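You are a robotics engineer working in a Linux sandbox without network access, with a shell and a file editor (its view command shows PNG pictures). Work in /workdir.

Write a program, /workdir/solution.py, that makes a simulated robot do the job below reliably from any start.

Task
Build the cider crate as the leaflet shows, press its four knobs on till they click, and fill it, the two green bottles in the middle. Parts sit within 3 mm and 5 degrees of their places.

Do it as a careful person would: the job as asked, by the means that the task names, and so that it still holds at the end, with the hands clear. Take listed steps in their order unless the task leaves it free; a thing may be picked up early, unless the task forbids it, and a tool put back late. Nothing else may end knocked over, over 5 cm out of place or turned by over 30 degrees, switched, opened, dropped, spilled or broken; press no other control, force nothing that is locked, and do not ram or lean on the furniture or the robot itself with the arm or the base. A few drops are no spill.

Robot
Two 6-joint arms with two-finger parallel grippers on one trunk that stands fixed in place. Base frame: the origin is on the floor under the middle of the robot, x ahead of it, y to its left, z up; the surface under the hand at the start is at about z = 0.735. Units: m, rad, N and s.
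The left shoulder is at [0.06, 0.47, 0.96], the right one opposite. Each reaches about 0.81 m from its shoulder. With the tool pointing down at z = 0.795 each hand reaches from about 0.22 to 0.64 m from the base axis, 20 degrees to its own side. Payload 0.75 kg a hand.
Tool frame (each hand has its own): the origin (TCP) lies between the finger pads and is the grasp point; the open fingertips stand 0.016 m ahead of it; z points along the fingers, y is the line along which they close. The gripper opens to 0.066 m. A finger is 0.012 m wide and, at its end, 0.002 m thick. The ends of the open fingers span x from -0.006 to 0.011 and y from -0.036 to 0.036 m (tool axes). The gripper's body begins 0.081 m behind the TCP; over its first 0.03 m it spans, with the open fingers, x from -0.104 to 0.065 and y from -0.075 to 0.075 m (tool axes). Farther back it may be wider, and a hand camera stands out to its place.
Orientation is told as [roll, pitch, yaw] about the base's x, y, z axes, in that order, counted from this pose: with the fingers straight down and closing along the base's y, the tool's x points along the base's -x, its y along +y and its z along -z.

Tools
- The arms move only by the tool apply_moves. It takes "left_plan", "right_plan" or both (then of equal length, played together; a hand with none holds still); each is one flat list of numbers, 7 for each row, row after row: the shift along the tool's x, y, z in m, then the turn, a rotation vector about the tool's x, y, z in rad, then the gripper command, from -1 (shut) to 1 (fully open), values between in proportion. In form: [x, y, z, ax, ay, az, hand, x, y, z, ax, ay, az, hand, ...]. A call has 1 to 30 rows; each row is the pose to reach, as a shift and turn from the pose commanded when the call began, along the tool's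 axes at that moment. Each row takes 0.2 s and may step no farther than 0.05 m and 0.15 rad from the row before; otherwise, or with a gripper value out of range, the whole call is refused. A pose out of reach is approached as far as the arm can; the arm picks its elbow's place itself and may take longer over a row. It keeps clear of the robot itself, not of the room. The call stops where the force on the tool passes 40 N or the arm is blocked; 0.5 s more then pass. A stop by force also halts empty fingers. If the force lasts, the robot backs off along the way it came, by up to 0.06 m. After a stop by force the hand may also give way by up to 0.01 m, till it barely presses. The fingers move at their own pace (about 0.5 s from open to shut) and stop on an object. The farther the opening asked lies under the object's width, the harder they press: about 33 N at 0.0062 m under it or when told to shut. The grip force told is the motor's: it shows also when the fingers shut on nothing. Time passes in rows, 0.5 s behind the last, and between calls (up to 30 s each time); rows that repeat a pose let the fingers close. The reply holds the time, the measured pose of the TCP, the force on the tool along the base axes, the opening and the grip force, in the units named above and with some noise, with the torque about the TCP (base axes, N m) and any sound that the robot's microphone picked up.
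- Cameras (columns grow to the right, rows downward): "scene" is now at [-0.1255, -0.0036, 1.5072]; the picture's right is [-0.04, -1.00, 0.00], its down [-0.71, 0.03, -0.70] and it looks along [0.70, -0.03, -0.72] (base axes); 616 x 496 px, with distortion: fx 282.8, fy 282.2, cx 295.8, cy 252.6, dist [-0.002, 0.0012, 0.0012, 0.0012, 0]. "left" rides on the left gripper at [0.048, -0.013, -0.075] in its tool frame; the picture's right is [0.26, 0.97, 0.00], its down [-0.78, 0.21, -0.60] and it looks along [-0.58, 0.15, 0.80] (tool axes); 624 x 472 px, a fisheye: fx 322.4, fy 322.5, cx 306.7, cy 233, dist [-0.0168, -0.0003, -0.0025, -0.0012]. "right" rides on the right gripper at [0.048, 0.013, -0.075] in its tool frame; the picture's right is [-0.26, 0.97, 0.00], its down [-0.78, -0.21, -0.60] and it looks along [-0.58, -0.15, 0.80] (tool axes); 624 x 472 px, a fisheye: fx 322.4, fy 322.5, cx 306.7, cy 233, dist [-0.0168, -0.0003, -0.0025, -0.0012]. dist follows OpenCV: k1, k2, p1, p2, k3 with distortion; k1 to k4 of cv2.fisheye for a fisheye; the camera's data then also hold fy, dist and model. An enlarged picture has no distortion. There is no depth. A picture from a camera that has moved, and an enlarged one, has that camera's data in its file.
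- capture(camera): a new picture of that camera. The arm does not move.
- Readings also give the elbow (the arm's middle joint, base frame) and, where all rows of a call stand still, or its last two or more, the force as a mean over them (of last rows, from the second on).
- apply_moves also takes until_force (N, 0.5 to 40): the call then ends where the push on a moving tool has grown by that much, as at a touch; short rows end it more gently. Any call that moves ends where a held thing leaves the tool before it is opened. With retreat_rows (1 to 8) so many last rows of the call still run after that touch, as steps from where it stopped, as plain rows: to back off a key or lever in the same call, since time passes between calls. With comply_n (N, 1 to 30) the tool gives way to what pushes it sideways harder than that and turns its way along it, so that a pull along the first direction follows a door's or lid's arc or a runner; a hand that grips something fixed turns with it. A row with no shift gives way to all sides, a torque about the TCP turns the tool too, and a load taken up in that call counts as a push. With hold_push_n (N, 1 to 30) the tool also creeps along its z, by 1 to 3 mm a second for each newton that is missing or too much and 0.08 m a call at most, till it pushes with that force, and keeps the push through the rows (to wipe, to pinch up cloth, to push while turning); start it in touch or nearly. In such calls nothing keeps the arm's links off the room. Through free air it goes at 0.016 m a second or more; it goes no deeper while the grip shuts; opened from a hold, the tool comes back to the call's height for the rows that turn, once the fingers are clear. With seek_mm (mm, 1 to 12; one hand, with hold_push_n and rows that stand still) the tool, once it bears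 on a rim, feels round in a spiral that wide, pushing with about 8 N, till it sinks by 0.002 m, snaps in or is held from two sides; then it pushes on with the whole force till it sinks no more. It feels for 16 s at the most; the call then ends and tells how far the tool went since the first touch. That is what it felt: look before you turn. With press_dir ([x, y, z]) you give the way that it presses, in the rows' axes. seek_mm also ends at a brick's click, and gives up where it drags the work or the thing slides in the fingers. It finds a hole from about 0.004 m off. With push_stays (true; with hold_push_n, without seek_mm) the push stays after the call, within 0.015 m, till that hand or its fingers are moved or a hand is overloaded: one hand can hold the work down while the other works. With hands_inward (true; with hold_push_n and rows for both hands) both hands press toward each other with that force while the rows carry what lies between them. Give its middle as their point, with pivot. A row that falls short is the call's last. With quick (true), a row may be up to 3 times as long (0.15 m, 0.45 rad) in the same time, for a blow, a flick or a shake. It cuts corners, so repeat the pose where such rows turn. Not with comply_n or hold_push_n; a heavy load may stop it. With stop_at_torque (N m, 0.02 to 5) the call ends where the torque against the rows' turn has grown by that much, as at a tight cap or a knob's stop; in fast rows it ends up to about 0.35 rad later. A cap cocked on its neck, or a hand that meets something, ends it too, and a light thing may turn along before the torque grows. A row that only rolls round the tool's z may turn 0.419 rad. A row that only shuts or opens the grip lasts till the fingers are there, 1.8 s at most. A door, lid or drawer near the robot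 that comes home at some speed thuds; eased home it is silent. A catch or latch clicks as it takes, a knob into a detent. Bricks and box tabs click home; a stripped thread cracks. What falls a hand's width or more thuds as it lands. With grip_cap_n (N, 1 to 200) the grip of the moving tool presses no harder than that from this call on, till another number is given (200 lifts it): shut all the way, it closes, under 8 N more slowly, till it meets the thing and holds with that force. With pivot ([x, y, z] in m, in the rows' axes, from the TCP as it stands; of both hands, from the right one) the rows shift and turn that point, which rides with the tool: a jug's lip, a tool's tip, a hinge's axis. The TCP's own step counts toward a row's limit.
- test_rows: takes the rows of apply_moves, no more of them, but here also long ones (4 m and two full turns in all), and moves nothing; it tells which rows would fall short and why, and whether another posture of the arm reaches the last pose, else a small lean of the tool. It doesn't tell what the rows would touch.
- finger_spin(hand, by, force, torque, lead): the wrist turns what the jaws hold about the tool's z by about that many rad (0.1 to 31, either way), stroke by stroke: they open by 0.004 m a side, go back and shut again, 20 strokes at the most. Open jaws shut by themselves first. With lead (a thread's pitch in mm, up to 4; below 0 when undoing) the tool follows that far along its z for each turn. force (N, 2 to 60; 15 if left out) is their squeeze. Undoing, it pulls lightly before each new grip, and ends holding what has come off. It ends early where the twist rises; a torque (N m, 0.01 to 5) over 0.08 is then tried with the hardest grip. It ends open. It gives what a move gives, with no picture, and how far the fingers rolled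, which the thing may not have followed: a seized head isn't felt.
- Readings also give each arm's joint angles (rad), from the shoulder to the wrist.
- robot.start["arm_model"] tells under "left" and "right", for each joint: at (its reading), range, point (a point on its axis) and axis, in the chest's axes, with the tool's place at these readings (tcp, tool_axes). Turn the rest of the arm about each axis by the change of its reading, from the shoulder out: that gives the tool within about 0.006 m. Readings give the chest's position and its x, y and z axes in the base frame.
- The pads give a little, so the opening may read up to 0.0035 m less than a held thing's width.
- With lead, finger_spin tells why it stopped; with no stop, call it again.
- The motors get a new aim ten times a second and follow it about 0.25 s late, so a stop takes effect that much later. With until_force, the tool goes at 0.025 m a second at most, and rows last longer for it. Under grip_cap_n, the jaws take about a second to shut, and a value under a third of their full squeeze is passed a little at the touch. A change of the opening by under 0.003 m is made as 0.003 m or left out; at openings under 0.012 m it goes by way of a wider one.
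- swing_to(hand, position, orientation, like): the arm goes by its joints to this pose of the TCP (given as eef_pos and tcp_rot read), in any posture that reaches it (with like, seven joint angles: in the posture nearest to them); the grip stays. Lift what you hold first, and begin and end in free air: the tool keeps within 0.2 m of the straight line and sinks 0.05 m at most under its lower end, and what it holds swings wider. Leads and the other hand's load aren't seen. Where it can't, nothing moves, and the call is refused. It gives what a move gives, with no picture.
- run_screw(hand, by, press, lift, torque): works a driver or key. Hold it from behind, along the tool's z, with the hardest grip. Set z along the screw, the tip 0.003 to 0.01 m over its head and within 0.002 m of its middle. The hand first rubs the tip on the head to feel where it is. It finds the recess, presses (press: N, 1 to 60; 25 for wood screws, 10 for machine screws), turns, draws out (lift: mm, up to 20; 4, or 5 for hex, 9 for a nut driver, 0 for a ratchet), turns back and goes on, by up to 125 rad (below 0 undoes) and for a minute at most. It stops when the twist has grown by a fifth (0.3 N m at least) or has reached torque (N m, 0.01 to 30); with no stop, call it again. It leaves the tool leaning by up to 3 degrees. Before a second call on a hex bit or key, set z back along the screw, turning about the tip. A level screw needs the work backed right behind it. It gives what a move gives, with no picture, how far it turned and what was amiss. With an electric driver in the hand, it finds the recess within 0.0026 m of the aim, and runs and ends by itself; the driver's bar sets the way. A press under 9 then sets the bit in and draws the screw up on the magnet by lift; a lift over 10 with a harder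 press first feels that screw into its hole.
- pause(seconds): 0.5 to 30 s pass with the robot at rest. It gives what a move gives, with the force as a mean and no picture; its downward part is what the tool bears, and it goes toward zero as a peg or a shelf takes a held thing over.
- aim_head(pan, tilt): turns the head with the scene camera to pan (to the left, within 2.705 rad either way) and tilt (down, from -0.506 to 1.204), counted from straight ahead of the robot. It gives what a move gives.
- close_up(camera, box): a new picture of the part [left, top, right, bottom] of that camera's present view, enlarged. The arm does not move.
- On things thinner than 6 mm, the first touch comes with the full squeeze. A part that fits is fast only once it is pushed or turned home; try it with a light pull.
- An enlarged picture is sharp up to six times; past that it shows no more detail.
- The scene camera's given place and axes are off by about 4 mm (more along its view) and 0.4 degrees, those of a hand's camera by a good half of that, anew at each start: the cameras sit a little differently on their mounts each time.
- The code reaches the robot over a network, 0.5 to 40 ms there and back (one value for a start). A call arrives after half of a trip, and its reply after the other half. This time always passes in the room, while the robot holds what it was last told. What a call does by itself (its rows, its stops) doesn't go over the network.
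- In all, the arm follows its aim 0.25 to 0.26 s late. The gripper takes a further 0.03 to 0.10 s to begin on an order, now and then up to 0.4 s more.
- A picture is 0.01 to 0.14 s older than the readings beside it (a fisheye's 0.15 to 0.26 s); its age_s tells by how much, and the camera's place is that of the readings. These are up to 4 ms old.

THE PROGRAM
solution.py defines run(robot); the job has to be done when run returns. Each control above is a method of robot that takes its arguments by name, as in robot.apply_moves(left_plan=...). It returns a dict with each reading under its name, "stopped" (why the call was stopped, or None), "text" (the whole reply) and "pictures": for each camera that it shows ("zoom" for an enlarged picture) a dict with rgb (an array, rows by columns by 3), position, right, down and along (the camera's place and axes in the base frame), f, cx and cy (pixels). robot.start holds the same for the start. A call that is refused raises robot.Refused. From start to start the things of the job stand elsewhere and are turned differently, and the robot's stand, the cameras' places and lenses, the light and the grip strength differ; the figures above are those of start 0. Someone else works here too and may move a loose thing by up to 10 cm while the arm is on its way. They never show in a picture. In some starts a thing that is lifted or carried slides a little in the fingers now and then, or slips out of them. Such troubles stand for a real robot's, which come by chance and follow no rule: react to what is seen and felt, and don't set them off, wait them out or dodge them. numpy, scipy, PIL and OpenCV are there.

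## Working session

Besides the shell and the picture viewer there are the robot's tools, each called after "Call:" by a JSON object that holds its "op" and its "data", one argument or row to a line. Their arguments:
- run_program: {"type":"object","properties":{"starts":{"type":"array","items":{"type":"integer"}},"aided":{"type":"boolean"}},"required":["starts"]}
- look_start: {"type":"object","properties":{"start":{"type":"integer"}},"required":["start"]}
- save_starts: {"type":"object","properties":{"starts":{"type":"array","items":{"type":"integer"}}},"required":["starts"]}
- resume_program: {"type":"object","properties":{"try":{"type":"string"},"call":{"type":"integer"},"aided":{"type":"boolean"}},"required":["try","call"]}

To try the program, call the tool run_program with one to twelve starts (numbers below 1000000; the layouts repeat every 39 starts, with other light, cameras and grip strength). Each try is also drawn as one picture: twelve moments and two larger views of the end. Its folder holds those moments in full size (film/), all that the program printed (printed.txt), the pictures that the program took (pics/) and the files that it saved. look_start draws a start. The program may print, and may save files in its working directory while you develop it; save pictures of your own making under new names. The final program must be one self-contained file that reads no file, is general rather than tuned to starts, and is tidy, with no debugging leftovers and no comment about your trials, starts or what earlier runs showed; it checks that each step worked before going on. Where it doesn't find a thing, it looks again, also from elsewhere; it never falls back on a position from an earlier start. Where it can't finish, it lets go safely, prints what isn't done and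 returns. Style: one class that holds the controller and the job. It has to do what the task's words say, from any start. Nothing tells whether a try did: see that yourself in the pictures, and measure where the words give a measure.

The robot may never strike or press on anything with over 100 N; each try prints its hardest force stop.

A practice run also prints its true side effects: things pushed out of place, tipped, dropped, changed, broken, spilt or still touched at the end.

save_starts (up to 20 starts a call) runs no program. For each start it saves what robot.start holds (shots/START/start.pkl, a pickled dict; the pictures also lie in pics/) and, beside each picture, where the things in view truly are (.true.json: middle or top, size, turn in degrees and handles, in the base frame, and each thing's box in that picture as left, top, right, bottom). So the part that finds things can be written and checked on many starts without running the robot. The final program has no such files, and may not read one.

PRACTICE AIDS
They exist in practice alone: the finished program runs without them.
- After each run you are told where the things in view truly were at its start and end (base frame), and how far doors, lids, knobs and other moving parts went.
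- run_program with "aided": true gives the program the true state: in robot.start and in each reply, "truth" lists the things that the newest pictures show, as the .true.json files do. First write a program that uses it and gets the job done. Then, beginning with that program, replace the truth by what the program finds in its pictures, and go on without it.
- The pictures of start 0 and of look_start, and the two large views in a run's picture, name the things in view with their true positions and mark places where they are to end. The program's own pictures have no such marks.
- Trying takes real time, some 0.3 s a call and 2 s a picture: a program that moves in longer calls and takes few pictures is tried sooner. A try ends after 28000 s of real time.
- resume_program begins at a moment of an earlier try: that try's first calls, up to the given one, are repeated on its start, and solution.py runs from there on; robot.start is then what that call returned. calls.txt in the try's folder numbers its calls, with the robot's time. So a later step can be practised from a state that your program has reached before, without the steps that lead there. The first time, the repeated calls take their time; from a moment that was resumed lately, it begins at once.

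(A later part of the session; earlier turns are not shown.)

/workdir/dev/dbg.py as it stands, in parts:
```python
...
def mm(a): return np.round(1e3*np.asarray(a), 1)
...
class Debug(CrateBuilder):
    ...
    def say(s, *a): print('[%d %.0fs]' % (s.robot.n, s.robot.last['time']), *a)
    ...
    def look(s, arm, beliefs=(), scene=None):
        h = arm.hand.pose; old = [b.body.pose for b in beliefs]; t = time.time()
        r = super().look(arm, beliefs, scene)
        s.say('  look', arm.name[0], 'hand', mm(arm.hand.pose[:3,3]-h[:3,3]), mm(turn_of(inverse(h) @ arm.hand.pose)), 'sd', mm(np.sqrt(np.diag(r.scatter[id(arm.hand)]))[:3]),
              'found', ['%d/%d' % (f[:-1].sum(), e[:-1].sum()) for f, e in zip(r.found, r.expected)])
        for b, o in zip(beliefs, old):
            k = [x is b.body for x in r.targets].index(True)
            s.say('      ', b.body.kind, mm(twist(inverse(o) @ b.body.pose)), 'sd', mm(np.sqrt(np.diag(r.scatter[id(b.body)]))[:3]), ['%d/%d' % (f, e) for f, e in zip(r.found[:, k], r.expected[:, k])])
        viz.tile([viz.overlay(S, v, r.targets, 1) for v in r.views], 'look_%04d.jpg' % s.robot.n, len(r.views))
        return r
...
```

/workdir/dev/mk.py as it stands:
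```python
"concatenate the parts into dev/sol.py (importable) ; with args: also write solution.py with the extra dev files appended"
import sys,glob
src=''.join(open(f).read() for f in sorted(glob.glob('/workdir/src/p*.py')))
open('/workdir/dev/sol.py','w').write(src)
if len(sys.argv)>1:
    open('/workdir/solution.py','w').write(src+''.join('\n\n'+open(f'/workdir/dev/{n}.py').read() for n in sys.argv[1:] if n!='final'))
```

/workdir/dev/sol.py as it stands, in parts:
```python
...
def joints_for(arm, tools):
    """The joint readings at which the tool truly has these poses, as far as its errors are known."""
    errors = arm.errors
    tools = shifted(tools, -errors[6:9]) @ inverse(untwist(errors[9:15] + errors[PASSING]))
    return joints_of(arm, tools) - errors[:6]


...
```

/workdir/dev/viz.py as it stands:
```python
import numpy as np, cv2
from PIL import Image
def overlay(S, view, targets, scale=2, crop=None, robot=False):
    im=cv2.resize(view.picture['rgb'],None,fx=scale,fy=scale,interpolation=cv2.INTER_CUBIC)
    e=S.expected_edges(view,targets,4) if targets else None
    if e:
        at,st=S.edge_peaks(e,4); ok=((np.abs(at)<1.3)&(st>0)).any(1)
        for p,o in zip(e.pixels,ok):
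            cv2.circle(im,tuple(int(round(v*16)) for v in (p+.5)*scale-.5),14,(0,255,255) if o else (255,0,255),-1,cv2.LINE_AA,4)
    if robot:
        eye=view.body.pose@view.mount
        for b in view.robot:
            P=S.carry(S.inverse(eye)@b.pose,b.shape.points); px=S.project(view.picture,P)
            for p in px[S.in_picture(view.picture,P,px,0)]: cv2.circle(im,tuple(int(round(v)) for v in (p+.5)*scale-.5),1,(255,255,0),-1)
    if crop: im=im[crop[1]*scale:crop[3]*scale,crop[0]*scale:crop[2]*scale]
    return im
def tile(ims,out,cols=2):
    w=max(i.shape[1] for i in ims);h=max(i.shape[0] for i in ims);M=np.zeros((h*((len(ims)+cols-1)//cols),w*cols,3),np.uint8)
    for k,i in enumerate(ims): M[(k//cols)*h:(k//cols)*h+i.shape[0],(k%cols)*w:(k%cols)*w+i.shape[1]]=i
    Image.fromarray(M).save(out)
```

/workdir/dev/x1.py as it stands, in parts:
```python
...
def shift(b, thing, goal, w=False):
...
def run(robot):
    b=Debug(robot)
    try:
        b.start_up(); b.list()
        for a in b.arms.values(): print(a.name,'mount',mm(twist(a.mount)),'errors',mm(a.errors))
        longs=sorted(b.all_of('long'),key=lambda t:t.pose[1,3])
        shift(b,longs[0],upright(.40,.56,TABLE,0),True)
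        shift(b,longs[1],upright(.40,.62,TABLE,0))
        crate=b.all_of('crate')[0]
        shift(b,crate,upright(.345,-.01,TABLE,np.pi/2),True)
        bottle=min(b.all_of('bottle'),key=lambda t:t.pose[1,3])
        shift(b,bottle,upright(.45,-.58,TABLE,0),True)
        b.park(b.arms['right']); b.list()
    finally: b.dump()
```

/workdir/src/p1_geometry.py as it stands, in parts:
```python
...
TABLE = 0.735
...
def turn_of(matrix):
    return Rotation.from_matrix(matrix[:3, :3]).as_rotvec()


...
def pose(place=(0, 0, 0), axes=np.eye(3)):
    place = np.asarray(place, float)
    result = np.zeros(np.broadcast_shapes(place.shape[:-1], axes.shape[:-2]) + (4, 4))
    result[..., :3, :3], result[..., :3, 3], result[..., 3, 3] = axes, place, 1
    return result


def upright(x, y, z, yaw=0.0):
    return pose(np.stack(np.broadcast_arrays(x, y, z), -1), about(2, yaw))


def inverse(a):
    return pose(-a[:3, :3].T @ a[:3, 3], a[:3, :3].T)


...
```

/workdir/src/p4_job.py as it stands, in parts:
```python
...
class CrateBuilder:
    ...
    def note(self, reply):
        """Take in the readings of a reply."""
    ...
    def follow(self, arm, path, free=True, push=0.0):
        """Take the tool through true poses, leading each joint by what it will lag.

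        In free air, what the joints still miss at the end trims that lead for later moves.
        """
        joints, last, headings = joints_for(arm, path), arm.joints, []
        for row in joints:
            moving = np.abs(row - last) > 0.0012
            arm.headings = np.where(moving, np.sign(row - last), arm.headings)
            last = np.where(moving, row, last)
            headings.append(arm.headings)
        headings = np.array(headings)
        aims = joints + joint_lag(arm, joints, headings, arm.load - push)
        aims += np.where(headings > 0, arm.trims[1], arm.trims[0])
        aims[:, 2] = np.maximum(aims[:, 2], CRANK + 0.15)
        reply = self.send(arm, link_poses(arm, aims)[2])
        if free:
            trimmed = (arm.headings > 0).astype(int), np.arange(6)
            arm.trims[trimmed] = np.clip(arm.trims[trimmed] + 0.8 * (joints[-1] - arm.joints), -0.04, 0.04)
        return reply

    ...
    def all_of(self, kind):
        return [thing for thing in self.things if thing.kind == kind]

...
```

```bash
cd /workdir && sed -n '1,4p;28,200p' runs/008_start0/printed.txt | cut -c1-170 | head -150; grep -n -i -E "stop|sound|heard" runs/008_start0/calls.txt | head
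```

```text
[8 22s]     l 13 rows miss [-0.2  1.2 -0.1] [ 0. -2.  2.] F [ 1.2 -1.3  5.2] open 65.9
[10 22s]   look l hand [-1.  -2.7  2.8] [ 41.8 -25.3 -27.5] sd [0.5 0.5 0.6] found ['1041/1211']
[11 25s]     l 13 rows miss [ 0.8 -1.3  0.9] [-4.1 -1.7  1.9] F [-2.1 -1.  -2.2] open 65.9
[12 29s]     r 13 rows miss [-1.  -1.3 -0.1] [ 3. -2. -2.] F [ 0.6 -0.7  3.5] open 65.9
   knob  (0.2954 -0.4455 0.7350 yaw -0.0 tilt 0.0)
   rack  (0.3377 -0.2032 0.7350 yaw 179.8 tilt 0.0)
left mount [  49.5  -11.5  -74.8 -541.8 -417.7 1260.5] errors [  3.1 -10.9   0.4 -20.5 -13.9 -14.4  -1.3   0.8  -0.2   0.5   0.3   0.1  13.3 -11.   -5.2   0.1   0.    0. 
right mount [  46.9   13.3  -74.9 -449.8 -580.5 1763.3] errors [  1.9  -7.9   2.2  28.4  -8.1  20.3  -1.6   0.5  -0.2   0.6   0.2   0.1  -5.4 -10.4   7.3   0.1   0.    0.
[15 32s] way left 0.0 (0.0035 0.0000 0.0190 yaw -0.0 tilt 0.0)
[17 41s]     l 35 rows miss [ 0.7  3.3 -3.3] [  2.1   5.7 -15.3] F [-6.1 13.   1.5] open 50.0
[18 41s]   look l hand [-7.6  5.9  3.1] [-4.4 -3.2  0.4] sd [0.5 0.3 0.4] found ['497/621']
[18 41s]        long [ 0.8  0.1  0.   0.  -0.  -1.9] sd [0.6 0.3 0. ] ['119/124']
[19 42s]     l 2 rows miss [ 2.3  1.1 -1.7] [-1.6  2.4 -0.7] F [-6.3 13.1  3.4] open 50.0
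[20 42s]   look l hand [ 0.8 -1.4 -2.3] [ 3.2 -3.8  1.5] sd [0.8 0.3 0.4] found ['255/317']
[20 42s]        long [-0.8 -0.3  0.   0.   0.   0.3] sd [0.6 0.3 0. ] ['112/112']
[21 43s]     l 1 rows miss [-1.8  0.2 -1.4] [1.4 0.7 6.7] F [ 1.4 -2.9  2.6] open 36.0
[22 44s]     l 1 rows miss [ 0.3  0.6 -0.4] [2.4 2.7 2.9] F [-6.1 13.5  1.5] open 36.0
[23 45s]     l 2 rows miss [0.6 1.  0.3] [ 1.4  4.9 -7.7] F [ 2.1 -4.2  2.5] open 36.0
[24 46s]     l 1 rows miss [ 0.9 -0.4  3.9] [-2.9 -4.3  6.2] F [ 1.4 -2.8  9.5] open 36.0
[25 46s]     l 1 rows miss [ 1.  -0.7  3.9] [-2.9 -2.3  8.3] F [-7.1 15.5 11.6] open 36.4
[26 47s]     l 1 rows miss [ 1.1 -0.6  4. ] [-1.  -2.3  8.2] F [-5.1 14.3 16.8] open 36.4
[27 48s]     l 1 rows miss [ 1.1 -0.7  4. ] [-1.  -2.3  8.2] F [-5.8 16.1 21.8] open 36.4
[28 49s]     l 1 rows miss [ 1.2 -0.7  4. ] [-1.  -2.3  8.2] F [-3.9 11.8 24.6] open 36.4
[29 49s]     l 1 rows miss [ 1.3 -0.6  4. ] [-2.9 -4.3  8.2] F [-4.8 14.4 27.3] open 36.4
[31 52s]     l 4 rows miss [-4.5 -0.8 -1.4] [  4.7   2.2 -28.8] F [ 0.4  0.  -7.1] open 20.9
[32 52s]     l 1 rows miss [ 0.1 -1.4  0.4] [ 2.6 -4.  -4.3] F [ 1.  -0.1 -8.1] open 20.9
[34 55s]     l 1 rows miss [ -0.3   1.5 -16.2] [ 1.1  9.3 -1.5] F [ 2.  -2.4  3.5] open 20.9
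loaded -1.4500000000000002
[37 63s]     l 28 rows miss [-2.1 -0.9 -2.7] [ 6.7  9.7 -3.6] F [2.8 0.8 3.9] open 20.9
[39 63s]   look l hand [-4.   2.3 -0.5] [3.  1.1 2.1] sd [1.4 1.3 1.7] found ['97/105', '253/280']
[39 63s]        long [ -5.   -2.4   4.3  21.1 -15.3   3.3] sd [1.1 1.3 1.7] ['97/105', '148/161']
[40 64s]     l 2 rows miss [-2.4 -0.2 -0.6] [-5.2  2.9  1.9] F [-7.5 -1.4  3.6] open 20.9
[41 65s]     l 1 rows miss [-0.7 -0.9 -0.5] [4.5 5.2 2.6] F [-9.5 -3.3  1.8] open 20.9
[42 66s]     l 1 ROWS miss [1.5 0.1 3.3] [ 1.9 -0.1 -7.3] F [-7.3 -2.8 15.8] open 20.9
[43 66s]     l 1 ROWS miss [ 0.3 -0.  -0. ] [ -3.3  -0.3 -11.9] F [-10.   -2.4   8.9] open 20.9
[45 68s]     l 3 rows miss [1.4 1.6 3.2] [-4.1 -4.8 -5.5] F [-0.7  0.3 -7.3] open 36.0
[46 69s]     l 1 rows miss [ 1.4 -0.2 -1.2] [ 0.7 -0.1  0.7] F [-1.   0.5 -7.5] open 36.0
[48 71s]     l 1 rows miss [0.3 0.4 0.3] [ 1.4  2.1 -2.8] F [1.6 0.6 4.4] open 36.0
empty -1.25
[50 73s]   look l hand [ 1.   0.9 -1.5] [-0.5 -0.3  0.7] sd [1.3 1.2 0.7] found ['110/110']
[50 73s]        long [ 0.  -0.4  0.   0.  -0.  13.4] sd [1.5 1.2 0.1] ['110/110']
[50 73s] put long (0.4016 0.5596 0.7373 yaw 1.2 tilt 0.1)
[50 73s] way left 0.1 (0.0035 0.0000 0.0190 yaw -0.0 tilt 0.0)
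[52 80s]     l 26 rows miss [-0.6 -0.8 -0.2] [ 0.1 -1.4 -2. ] F [-9.3 13.5  2.1] open 50.0
[53 80s]   look l hand [-1.1  0.4  1.8] [-13.  -10.3  -1.4] sd [0.2 0.2 0.3] found ['567/747']
[53 80s]        long [-1.   0.3  0.   0.   0.  -3.1] sd [0.5 0.1 0. ] ['115/116']
[54 81s]     l 2 rows miss [-1.9 -3.5  2.7] [-1.9 -6.2  2.8] F [-6.3  7.7  2.8] open 50.0
[55 81s]   look l hand [ 2.1 -2.5 -1.9] [2.2 5.9 2.6] sd [0.4 0.2 0.3] found ['383/490']
[55 81s]        long [-1.1  0.  -0.  -0.   0.  -1.1] sd [0.5 0.2 0. ] ['111/111']
[56 82s]     l 1 rows miss [-0.6  0.7 -0.6] [ 2.6 -2.1  3.2] F [ 12.2 -16.8  -5.7] open 36.0
[57 83s]     l 2 rows miss [ 0.4 -0.1  1.5] [-4.3 -7.1 -2.2] F [-2.5  3.6  4.1] open 36.0
[58 84s]     l 1 rows miss [-0.2  1.7  1.7] [ 1.4 -1.9 -0.5] F [-10.8  15.   10.8] open 36.4
[59 84s]     l 1 rows miss [0.1 1.5 1.7] [-1.8  5.   6.7] F [-13.2  19.1  14.2] open 36.7
[60 85s]     l 1 rows miss [0.2 1.2 1.7] [ 1.9 12.  11.8] F [-13.9  22.1  16.9] open 36.7
[61 86s]     l 1 rows miss [ 0.7 -1.3  1.6] [ -1.9  -9.  -13.4] F [ 12.1 -16.4  -5.8] open 35.6
[62 86s]     l 1 rows miss [ 0.6 -1.3  1.9] [-6.1 -6.1 -5.3] F [-7.2 12.6 11.1] open 36.0
[63 87s]     l 1 rows miss [ 0.7 -1.4  1.9] [-4.3 -2.1 -0.2] F [-8.7 13.6 13.2] open 36.0
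[65 90s]     l 4 rows miss [ 0.9 -1.3 -2.8] [ 3.4 -0.3  1.3] F [ 0.4 -1.1 -6.6] open 20.9
[67 98s]     l 36 rows miss [ -3.    0.7 -10.2] [ 6.1 14.9 -5.9] F [2.4 1.7 3.9] open 20.9
[69 98s]   look l hand [-2.8 -2.8  3.2] [4.2 5.7 0.7] sd [0.5 0.2 0.3] found ['129/163', '340/445']
[69 98s]        long [ -1.9  -6.    3.2  14.5 -14.5 -24.5] sd [0.4 0.3 0.4] ['93/108', '168/201']
[70 99s]     l 1 rows miss [-5.9 -1.2 -2.1] [ 1.5 13.2 10.7] F [-8.  -3.7  3.7] open 20.9
[71 100s]     l 1 rows miss [-1.4  0.4 -1.4] [ 2.9  2.8 -9.1] F [-8.5 -3.   3.7] open 20.9
[72 100s]     l 1 rows miss [1.3 0.7 0.6] [ 0.7 -4.1  0.2] F [-1.4 -1.3 -8.2] open 20.9
[73 101s]     l 1 ROWS miss [0.9 1.  4.1] [ 0.5 -4.   0.1] F [-1.9 -0.7 18.7] open 20.9
[74 102s]     l 1 ROWS miss [0. 0. 0.] [0. 0. 0.] F [-0.3  1.3 13.9] open 20.9
[76 104s]     l 3 rows miss [3.  1.  1.3] [-3.6 -8.   1.6] F [-0.3 -0.1 -7.5] open 36.0
[77 104s]   look l hand [-0.2  2.  -5.1] [-3.3 -0.3 -1.1] sd [1.  0.4 0.5] found ['174/174']
[77 104s]        long [ 2.2  1.3  0.   0.  -0.   4.7] sd [1.3 0.3 0.1] ['114/114']
[77 104s] put long (0.4032 0.6222 0.7381 yaw 0.3 tilt 0.2)
[77 104s] way left 0.8921990661203523 (-0.0000 0.0000 0.0620 yaw -0.0 tilt 35.0)
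[79 111s]     l 30 rows miss [0.9 1.  0.1] [-7.3 -6.2  2.9] F [-19.5  13.7  -0.1] open 32.8
[80 111s]   look l hand [ 0.3 -1.  -2.8] [-10.   -4.1  -9.7] sd [0.4 0.5 0.3] found ['529/714']
[80 111s]        crate [ 2.1 -1.2  0.  -0.  -0.  -2.2] sd [0.5 0.5 0. ] ['230/258']
[81 113s]     l 2 rows miss [ 3.4 -0.9  1.5] [-7.6  1.8 -1.6] F [-16.9  12.8   1.5] open 32.8
[82 113s]   look l hand [-0.8  1.3  1.4] [ 1.1 -2.  -2.1] sd [0.4 0.5 0.3] found ['503/679']
[82 113s]        crate [ 0.7 -0.1  0.   0.  -0.   0.1] sd [0.5 0.5 0. ] ['198/231']
[83 114s]     l 1 rows miss [ 2.2 -2.6  4.7] [-10.8  -7.    7.6] F [ 2.9 -1.2  3.7] open 19.8
[84 114s]     l 1 rows miss [-2.5 -0.9  0.5] [12.4 -1.   8.1] F [ 0.6 -1.8  3.3] open 19.8
[85 115s]     l 1 rows miss [-3.   0.9 -3.7] [ 6.4  4.2 -8.1] F [ 21.2 -13.8  -4.6] open 19.8
[86 116s]     l 1 rows miss [-1.8  1.  -3.1] [ 3.7  5.  -4.5] F [-12.2   8.3  -0.1] open 19.8
[87 117s]     l 1 rows miss [ 1.3 -0.9  3.1] [-4.1  2.1 -3.1] F [-13.6   9.6   2.4] open 19.8
[88 118s]     l 1 rows miss [ 0.6 -1.5  2.4] [-2.  -3.5  7.5] F [ 16.5 -12.5  -4.7] open 19.8
[89 119s]     l 4 rows miss [ 0.6 -0.5  3.1] [-6.4  0.  -1. ] F [ 3.3 -1.4  3.2] open 19.8
[90 120s]     l 1 rows miss [-1.5 -0.3 -0.3] [ 4.1 -1.1  4.3] F [-12.6   8.5   3.3] open 19.8
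[91 120s]     l 1 rows miss [-1.  -0.8 -1.2] [ 4.2 -1.2  4.4] F [-9.   6.1  2.3] open 19.8
[92 121s]     l 1 rows miss [-0.9  0.1 -0.6] [ 3.2  0.8 -1.4] F [11.1 -8.8 -7.9] open 19.8
[94 123s]     l 4 rows miss [-1.  -2.3 -1.4] [ 11.6 -12.6 -16.1] F [  3.6  -2.3 -11.7] open 5.8
[95 124s]     l 1 rows miss [-0.4  0.4 -8.4] [ 9.1  4.4 -4.8] F [  9.   -7.2 -13.7] open 5.8
   !! call 96 pause STOPPED stopped (left hand): the force on the tool passed its limit at 40 N (the readings are from after the stop); the commanded pose is now the meas
[97 127s]     l 1 rows miss [ -6.5   1.2 -21.9] [38.4  7.5 -7.9] F [-15.6  11.    7.1] open 6.5
loaded 2.5
[99 131s]     l 10 rows miss [ -5.5   4.8 -17.9] [ 17.5  20.9 -11.8] F [ 10.2 -13.2 -11.9] open 5.8
[101 131s]   look l hand [ 2.8 -1.3 -0.2] [ 0.3  6.1 -0.3] sd [0.3 0.2 0.4] found ['117/177', '521/620']
[101 131s]        crate [ 0.3  1.8  1.2 -1.2 -0.8  2. ] sd [0.1 0.2 0.3] ['109/148', '514/600']
[102 132s]     l 1 rows miss [-0.5  0.9 -4.5] [  5.1   3.4 -14.7] F [-3.   5.   3.3] open 5.8
[103 133s]     l 1 rows miss [-0.7  1.  -4.9] [ 4.8  5.5 -1.2] F [ 3.  -3.4 -7.8] open 5.8
[104 134s]     l 1 rows miss [-0.6  1.3 -4.9] [ 3.4  6.4 -0.3] F [ 5.1 -7.  -8.3] open 5.8
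[105 135s]     l 1 rows miss [-0.8  1.6 -5.1] [ 5.5 10.1  1.5] F [ 2.3 -3.6 -7.2] open 5.8
[106 135s]     l 1 rows miss [-0.6  1.  -4.3] [ 4.8  7.1 -4.5] F [ 5.1 -6.4 -7.1] open 5.8
[107 136s]     l 1 rows miss [-1.1  0.9 -4.2] [ 7.7  6.3 -6.2] F [ 3.8 -5.2 -8.8] open 5.8
[108 137s]     l 1 ROWS miss [-0.4 -0.9  2.3] [ 1.6 -5.8 -4.9] F [1.2 2.2 7.4] open 5.8
[109 138s]     l 1 ROWS miss [ 0.  -0.1 -0. ] [-0.  -1.8 -0.1] F [-2.4  3.7  8. ] open 5.8
[111 140s]     l 3 rows miss [ -2.8   5.6 -11.1] [ 7.4 24.8  1.4] F [ 5.8 -8.7 -5.7] open 19.8
[112 140s]     l 1 rows miss [ -2.4   4.1 -10.9] [ 9.7 19.7 -9.3] F [ 0.3 -1.4 -7.5] open 19.8
[114 143s]     l 1 rows miss [-0.2  1.  -5.4] [ 4.3 12.4 -4.1] F [-0.8  1.4  4.1] open 19.8
empty -0.8999999999999999
[116 144s]   look l hand [ 0.3 -0.3  0.3] [ 4.  -1.7  0.5] sd [0.6 0.5 0.4] found ['242/350']
[116 144s]        crate [-1.5  0.1 -0.   0.   0.  -3.3] sd [0.8 0.4 0.1] ['157/203']
[116 144s] put crate (0.3444 -0.0097 0.7362 yaw -90.0 tilt 0.4)
[116 144s] way right 0.0 (0.0018 0.0030 0.1610 yaw 60.0 tilt 0.0)
[118 153s]     l 35 rows miss [-0.9 -1.6  4.6] [-58.3   2.5   3. ] F [-5.6 -0.9 -5.9] open 19.8
[119 158s]     r 20 rows miss [-0.1  1.6 -1.9] [-2.2  7.2 -2.1] F [-13.8  -2.   -2.4] open 56.2
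[120 158s]   look r hand [-3.6 -5.6 -2.7] [18.8 -5.8 -2. ] sd [0.4 0.3 0.4] found ['231/363']
[120 158s]        bottle [ 0.6 -0.1  0.  -0.   0.   0.1] sd [0.4 0.3 0. ] ['33/60']
[121 159s]     r 2 rows miss [ 4.2 -0.4  6.4] [ 14.1 -10.5   4.9] F [1.8 0.1 4. ] open 56.2
[122 159s]   look r hand [0.  0.4 1.4] [-2.8 -0.7 -3. ] sd [0.4 0.3 0.4] found ['162/295']
[122 159s]        bottle [ 0.   0.3  0.  -0.  -0.  -0. ] sd [0.3 0.3 0. ] ['37/62']
[123 160s]     r 1 rows miss [-0.2 -0.7 -0.3] [-2.5 -2.9  3.8] F [3.7 1.2 3.6] open 42.1
[124 162s]     r 3 rows miss [ 0.3 -0.5  1.3] [-2.2 -0.7  1.9] F [ 1.9 -0.4  3.6] open 42.1
[125 162s]     r 1 rows miss [-0.2 -0.  -1. ] [ 1.8 -0.7  1.7] F [2.6 1.  3.9] open 42.1
[127 164s]     r 4 rows miss [-2.1 -0.  -6.8] [-14.1  17.9  -1.6] F [  5.9   1.1 -10.9] open 26.6
[128 165s]     r 1 rows miss [-0.6 -0.2 -1.3] [-0.2 -1.1  1.6] F [  5.1   0.6 -10.6] open 26.6
[130 168s]     r 1 rows miss [1.  0.5 2.5] [ 3.3 -0.9 -4.8] F [ 1.1 -0.7  0.3] open 26.6
loaded -5.35
[132 172s]     r 12 rows miss [-3.7 -0.7 -1.1] [-1.8  0.8 -1.7] F [13.8 -3.6 -4.5] open 26.3
[134 172s]   look r hand [-5.6  0.7  0.8] [-4.5  0.1 10.4] sd [0.6 0.6 0.6] found ['78/121', '120/154']
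[134 172s]        bottle [ -3.2  -4.6   3.2   6.8 -10.8 -11.1] sd [0.7 0.2 0.6] ['34/54', '120/154']
[135 173s]     r 2 rows miss [-1.2  2.6  1.9] [ 1.  -1.5  1.5] F [-9.1  3.2 -3.3] open 26.3
[136 174s]     r 1 rows miss [0.7 2.8 0.2] [-1.5 -3.6 -7.3] F [-10.1   3.   -4.2] open 26.3
[137 175s]     r 1 rows miss [1.  1.6 0.5] [-2.   2.6  4.4] F [-10.    2.6  -4. ] open 26.3
[138 175s]     r 1 rows miss [-2.6 -0.5 -1.5] [-3.2  5.3 -5.3] F [14.7 -3.3 -6.6] open 26.3
[139 176s]     r 1 rows miss [-0.8 -1.2 -0.1] [-1.6  2.3  1.5] F [-9.8  1.5 -4.4] open 26.3
[140 177s]     r 1 ROWS miss [ 1.1 -1.7  5. ] [  4.3 -10.7   0.9] F [ 3.6 -0.9 10.6] open 26.3
[141 178s]     r 1 ROWS miss [ 0.1 -0.   0. ] [-0.  0. -0.] F [-4.   0.7  5. ] open 26.3
[143 180s]     r 3 rows miss [ 1.4 -1.2  1.6] [ 5.1 -6.7 -4. ] F [ 2.7 -0.9 -5.7] open 42.5
[144 180s]     r 1 rows miss [-1.6  0.6  0.5] [-0.4 -5.1  0.7] F [ 1.5 -0.3 -5.6] open 42.5
[146 183s]     r 1 rows miss [-0.4 -0.5  1.4] [ 5.3 -8.9  1.7] F [ 0.  -0.2  3.5] open 42.5
empty -1.5
[148 184s]   look r hand [ 0.7  0.5 -0.6] [-0.6  0.4  1.6] sd [0.8 0.7 0.6] found ['88/131']
[148 184s]        bottle [-0.7  0.9  0.   0.   0.   0. ] sd [0.7 0.7 0.1] ['41/62']
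[148 184s] put bottle (0.4533 -0.5813 0.7390 yaw -60.0 tilt 0.7)
[149 188s]     r 14 rows miss [ 2.5 -0.4  2. ] [  1.2 -12.    6.2] F [ 7.1 -2.5  2.9] open 42.5
   leaflet  (0.6700 -0.0880 0.7349 yaw -94.5 tilt 0.0)
   crate  (0.3444 -0.0097 0.7362 yaw -90.0 tilt 0.4)
   long  (0.4016 0.5596 0.7373 yaw 1.2 tilt 0.1)
   long  (0.3516 0.3122 0.7350 yaw -74.9 tilt 0.0)
   long  (0.2732 0.2726 0.7350 yaw -93.5 tilt 0.0)
   long  (0.4032 0.6222 0.7381 yaw 0.3 tilt 0.2)
   short  (0.5312 0.2090 0.7350 yaw 179.8 tilt 0.0)
```

```bash
cd /workdir && grep "call 96" runs/008_start0/printed.txt; sed -n 94,99p runs/008_start0/calls.txt | cut -c1-300; python - <<'E'
s=open('src/p4_job.py').read()
def rep(a,b):
    global s
    assert s.count(a)==1,a
    s=s.replace(a,b)
rep('''        joints, last, headings = joints_for(arm, path), arm.joints, []
''','''        joints, last, headings = joints_for(arm, path[[*range(len(path)), -1, -1]]), arm.joints, []
''')
open('src/p4_job.py','w').write(s)
s=open('dev/dbg.py').read()
rep('''        h = arm.hand.pose; old''','''        h0 = arm.hand.pose; s.note(s.robot.pause(seconds=.5)); s.say('  settled by', mm(arm.hand.pose[:3,3]-h0[:3,3]), mm(turn_of(inverse(h0) @ arm.hand.pose)))
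        h = arm.hand.pose; old''')
open('dev/dbg.py','w').write(s)
s=open('dev/x1.py').read()
s=s.replace("        crate=b.all_of('crate')[0]\n        shift(b,crate,upright(.345,-.01,TABLE,np.pi/2),True)\n","").replace(",True)",")")
open('dev/x1.py','w').write(s)
E
python dev/mk.py dbg x1
```

```text
   !! call 96 pause STOPPED stopped (left hand): the force on the tool passed its limit at 40 N (the readings are from after the stop); the commanded pose is now the measured one
94 123.4 s apply_moves
95 124.1 s apply_moves
96 126.1 s pause
97 127.0 s apply_moves
98 128.6 s pause
99 131.2 s apply_moves
```

Call:
{"op": "run_program", "data": {
  "starts": [0]
}}

```text
start 0: the program ran to its end; ended at 155 s after 102 calls; force stops 0; side effects: none; picture: runs/009_start0/film.png
truly, at the start (base frame, m): crate floor middle [0.517, 0.026, 0.785], turned -96.0 degrees; short slat middle [0.532, 0.208, 0.744], turned 0.0 degrees; long slat middle [0.273, 0.27, 0.744], turned -93.0 degrees; short slat middle [0.516, 0.261, 0.744], turned 1.0 degrees; long slat middle [0.351, 0.31, 0.744], turned 105.0 degrees; short slat middle [0.52, 0.312, 0.744], turned 0.0 degrees; long slat middle [0.277, -0.005, 0.744], turned -88.0 degrees; short slat middle [0.598, 0.43, 0.744], turned -78.0 degrees; long slat middle [0.374, 0.042, 0.744], turned -86.0 degrees; cross divider middle [0.34, -0.18, 0.773], turned 0.0 degrees; cross divider middle [0.34, -0.23, 0.773], turned 0.0 degrees; stubby cider bottle middle [0.464, -0.202, 0.82], turned -102.0 degrees; stubby apple juice bottle middle [0.511, -0.296, 0.82], turned -77.0 degrees; stubby cider bottle middle [0.471, -0.39, 0.82], turned 147.0 degrees; stubby cider bottle middle [0.58, -0.191, 0.82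], turned -66.0 degrees; stubby apple juice bottle middle [0.608, -0.301, 0.82], turned 98.0 degrees
truly, at the end (base frame, m): crate floor middle [0.517, 0.026, 0.785], turned -96.0 degrees; short slat middle [0.532, 0.208, 0.744], turned 0.0 degrees; long slat middle [0.273, 0.27, 0.744], turned -93.0 degrees; short slat middle [0.516, 0.261, 0.744], turned 1.0 degrees; long slat middle [0.351, 0.31, 0.744], turned 105.0 degrees; short slat middle [0.52, 0.312, 0.744], turned 0.0 degrees; long slat middle [0.397, 0.555, 0.744], turned 0.0 degrees; short slat middle [0.598, 0.43, 0.744], turned -78.0 degrees; long slat middle [0.399, 0.617, 0.744], turned 0.0 degrees; cross divider middle [0.34, -0.18, 0.773], turned 0.0 degrees; cross divider middle [0.34, -0.23, 0.773], turned 0.0 degrees; stubby cider bottle middle [0.464, -0.202, 0.82], turned -102.0 degrees; stubby apple juice bottle middle [0.511, -0.296, 0.82], turned -77.0 degrees; stubby cider bottle middle [0.471, -0.39, 0.82], turned 147.0 degrees; stubby cider bottle middle [0.58, -0.191, 0.82], turned -66.0 degrees; stubby apple juice bottle middle [0.608, -0.301, 0.82], turned 98.0 degrees
6s]     r 1 rows miss [ 0.5 -0.1  0.4] [-0.5  3.1  0.2] F [ 1.7 -0.3 -4.7] open 42.1
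[90 139s]     r 4 rows miss [-0.3  0.1 -4.9] [-10.2   7.9   1.1] F [  5.2   0.9 -11.4] open 26.6
[91 142s]     r 12 rows miss [-2.  -1.9  3.4] [ 1.8 -6.5  2.7] F [14.7 -4.2 -5.1] open 26.6
[92 143s]   settled by [-0.1  0.1  0.1] [-0.  0. -0.]
[94 143s]   look r hand [-4.9  0.6  1.8] [-7.7  5.   7.7] sd [0.6 0.6 0.6] found ['87/129', '121/156']
[94 143s]        bottle [-3.  -4.4  4.5  7.2 -5.7 -7.4] sd [0.7 0.2 0.6] ['40/54', '121/156']
[95 145s]     r 2 rows miss [-0.7  0.8  0. ] [-2.4  0.6  2.2] F [-0.3  0.  -0.5] open 26.6
[96 146s]     r 1 ROWS miss [0.5 0.7 5. ] [-0.3 -3.4  0.4] F [-1.3  0.9  9.2] open 26.6
[97 147s]     r 1 ROWS miss [0.1 0.2 0.1] [ 1. -0. -2.] F [-7.6  1.7  4.1] open 26.6
[99 150s]     r 3 rows miss [-0.   0.6 -0.5] [ 1.7 -4.4  4.9] F [ 1.5 -0.5 -5.6] open 41.8
[100 151s]   settled by [ 0.1 -0.   0.4] [-0. -0. -0.]
[101 151s]   look r hand [ 0.3  0.4 -0.3] [-2.2  0.8 -0.8] sd [0.7 0.7 0.6] found ['97/137']
[101 151s]        bottle [-1.6  0.   0.   0.   0.  -0. ] sd [0.7 0.6 0.1] ['49/61']
[101 151s] put bottle (0.4503 -0.5778 0.7390 yaw -60.0 tilt 0.2)
[102 155s]     r 14 rows miss [ 1.  -0.2  4. ] [  2.3 -12.2   0. ] F [ 6.2 -2.2  1.2] open 41.8
   leaflet  (0.6702 -0.0881 0.7349 yaw -94.5 tilt 0.0)
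   crate  (0.5170 0.0271 0.7349 yaw -96.0 tilt 0.0)
   long  (0.3516 0.3121 0.7350 yaw -74.9 tilt 0.0)
   long  (0.4003 0.5573 0.7339 yaw 0.0 tilt 0.3)
   long  (0.2732 0.2725 0.7350 yaw -93.5 tilt 0.0)
   long  (0.3997 0.6194 0.7346 yaw 0.0 tilt 0.3)
   short  (0.5312 0.2088 0.7350 yaw 179.8 tilt 0.0)
   short  (0.5156 0.2619 0.7350 yaw -179.5 tilt 0.0)
   short  (0.5200 0.3132 0.7350 yaw 179.7 tilt 0.0)
   short  (0.5988 0.4311 0.7350 yaw -78.6 tilt 0.0)
   divider  (0.3377 -0.2284 0.7430 yaw -0.2 tilt 0.0)
   divider  (0.3378 -0.1784 0.7430 yaw -0.2 tilt 0.0)
   bottle brown (0.4503 -0.5778 0.7390 yaw -60.0 tilt 0.2)
   bottle brown (0.4666 -0.3881 0.7350 yaw -0.0 tilt 0.0)
   bottle green (0.5011 -0.2922 0.7350 yaw -0.0 tilt 0.0)
   bottle green (0.6036 -0.3001 0.7350 yaw -0.0 tilt 0.0)
   bottle brown (0.4605 -0.2001 0.7350 yaw -0.0 tilt 0.0)
   bottle brown (0.5767 -0.1906 0.7350 yaw -0.0 tilt 0.0)
   knob  (0.3178 -0.2975 0.7350 yaw -0.0 tilt 0.0)
   knob  (0.3715 -0.3156 0.7350 yaw -0.0 tilt 0.0)
   knob  (0.3909 -0.3601 0.7350 yaw -0.0 tilt 0.0)
   knob  (0.2954 -0.4457 0.7350 yaw 0.0 tilt 0.0)
   rack  (0.3378 -0.2034 0.7350 yaw -0.2 tilt 0.0)
```

```bash
cd /workdir; ls; wc -l src/*.py dev/*.py
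```

```text
dev
mont.py
pics
runs
shots
solution.py
src
start0
sv
v
   531 src/p1_geometry.py
   106 src/p2_finding.py
   185 src/p3_arms.py
   349 src/p4_job.py
    61 dev/base.py
    42 dev/dbg.py
    18 dev/e1.py
    33 dev/e2.py
    27 dev/e3.py
    17 dev/e4.py
    20 dev/lay.py
     6 dev/mk.py
  1171 dev/sol.py
    22 dev/t1.py
    24 dev/t2.py
    48 dev/t3.py
    24 dev/t4.py
    26 dev/t5.py
    21 dev/t6.py
    25 dev/t7.py
    36 dev/t8.py
    22 dev/t9.py
    18 dev/u1.py
    26 dev/u2.py
    20 dev/u3.py
    20 dev/viz.py
    30 dev/x1.py
  2928 total
```

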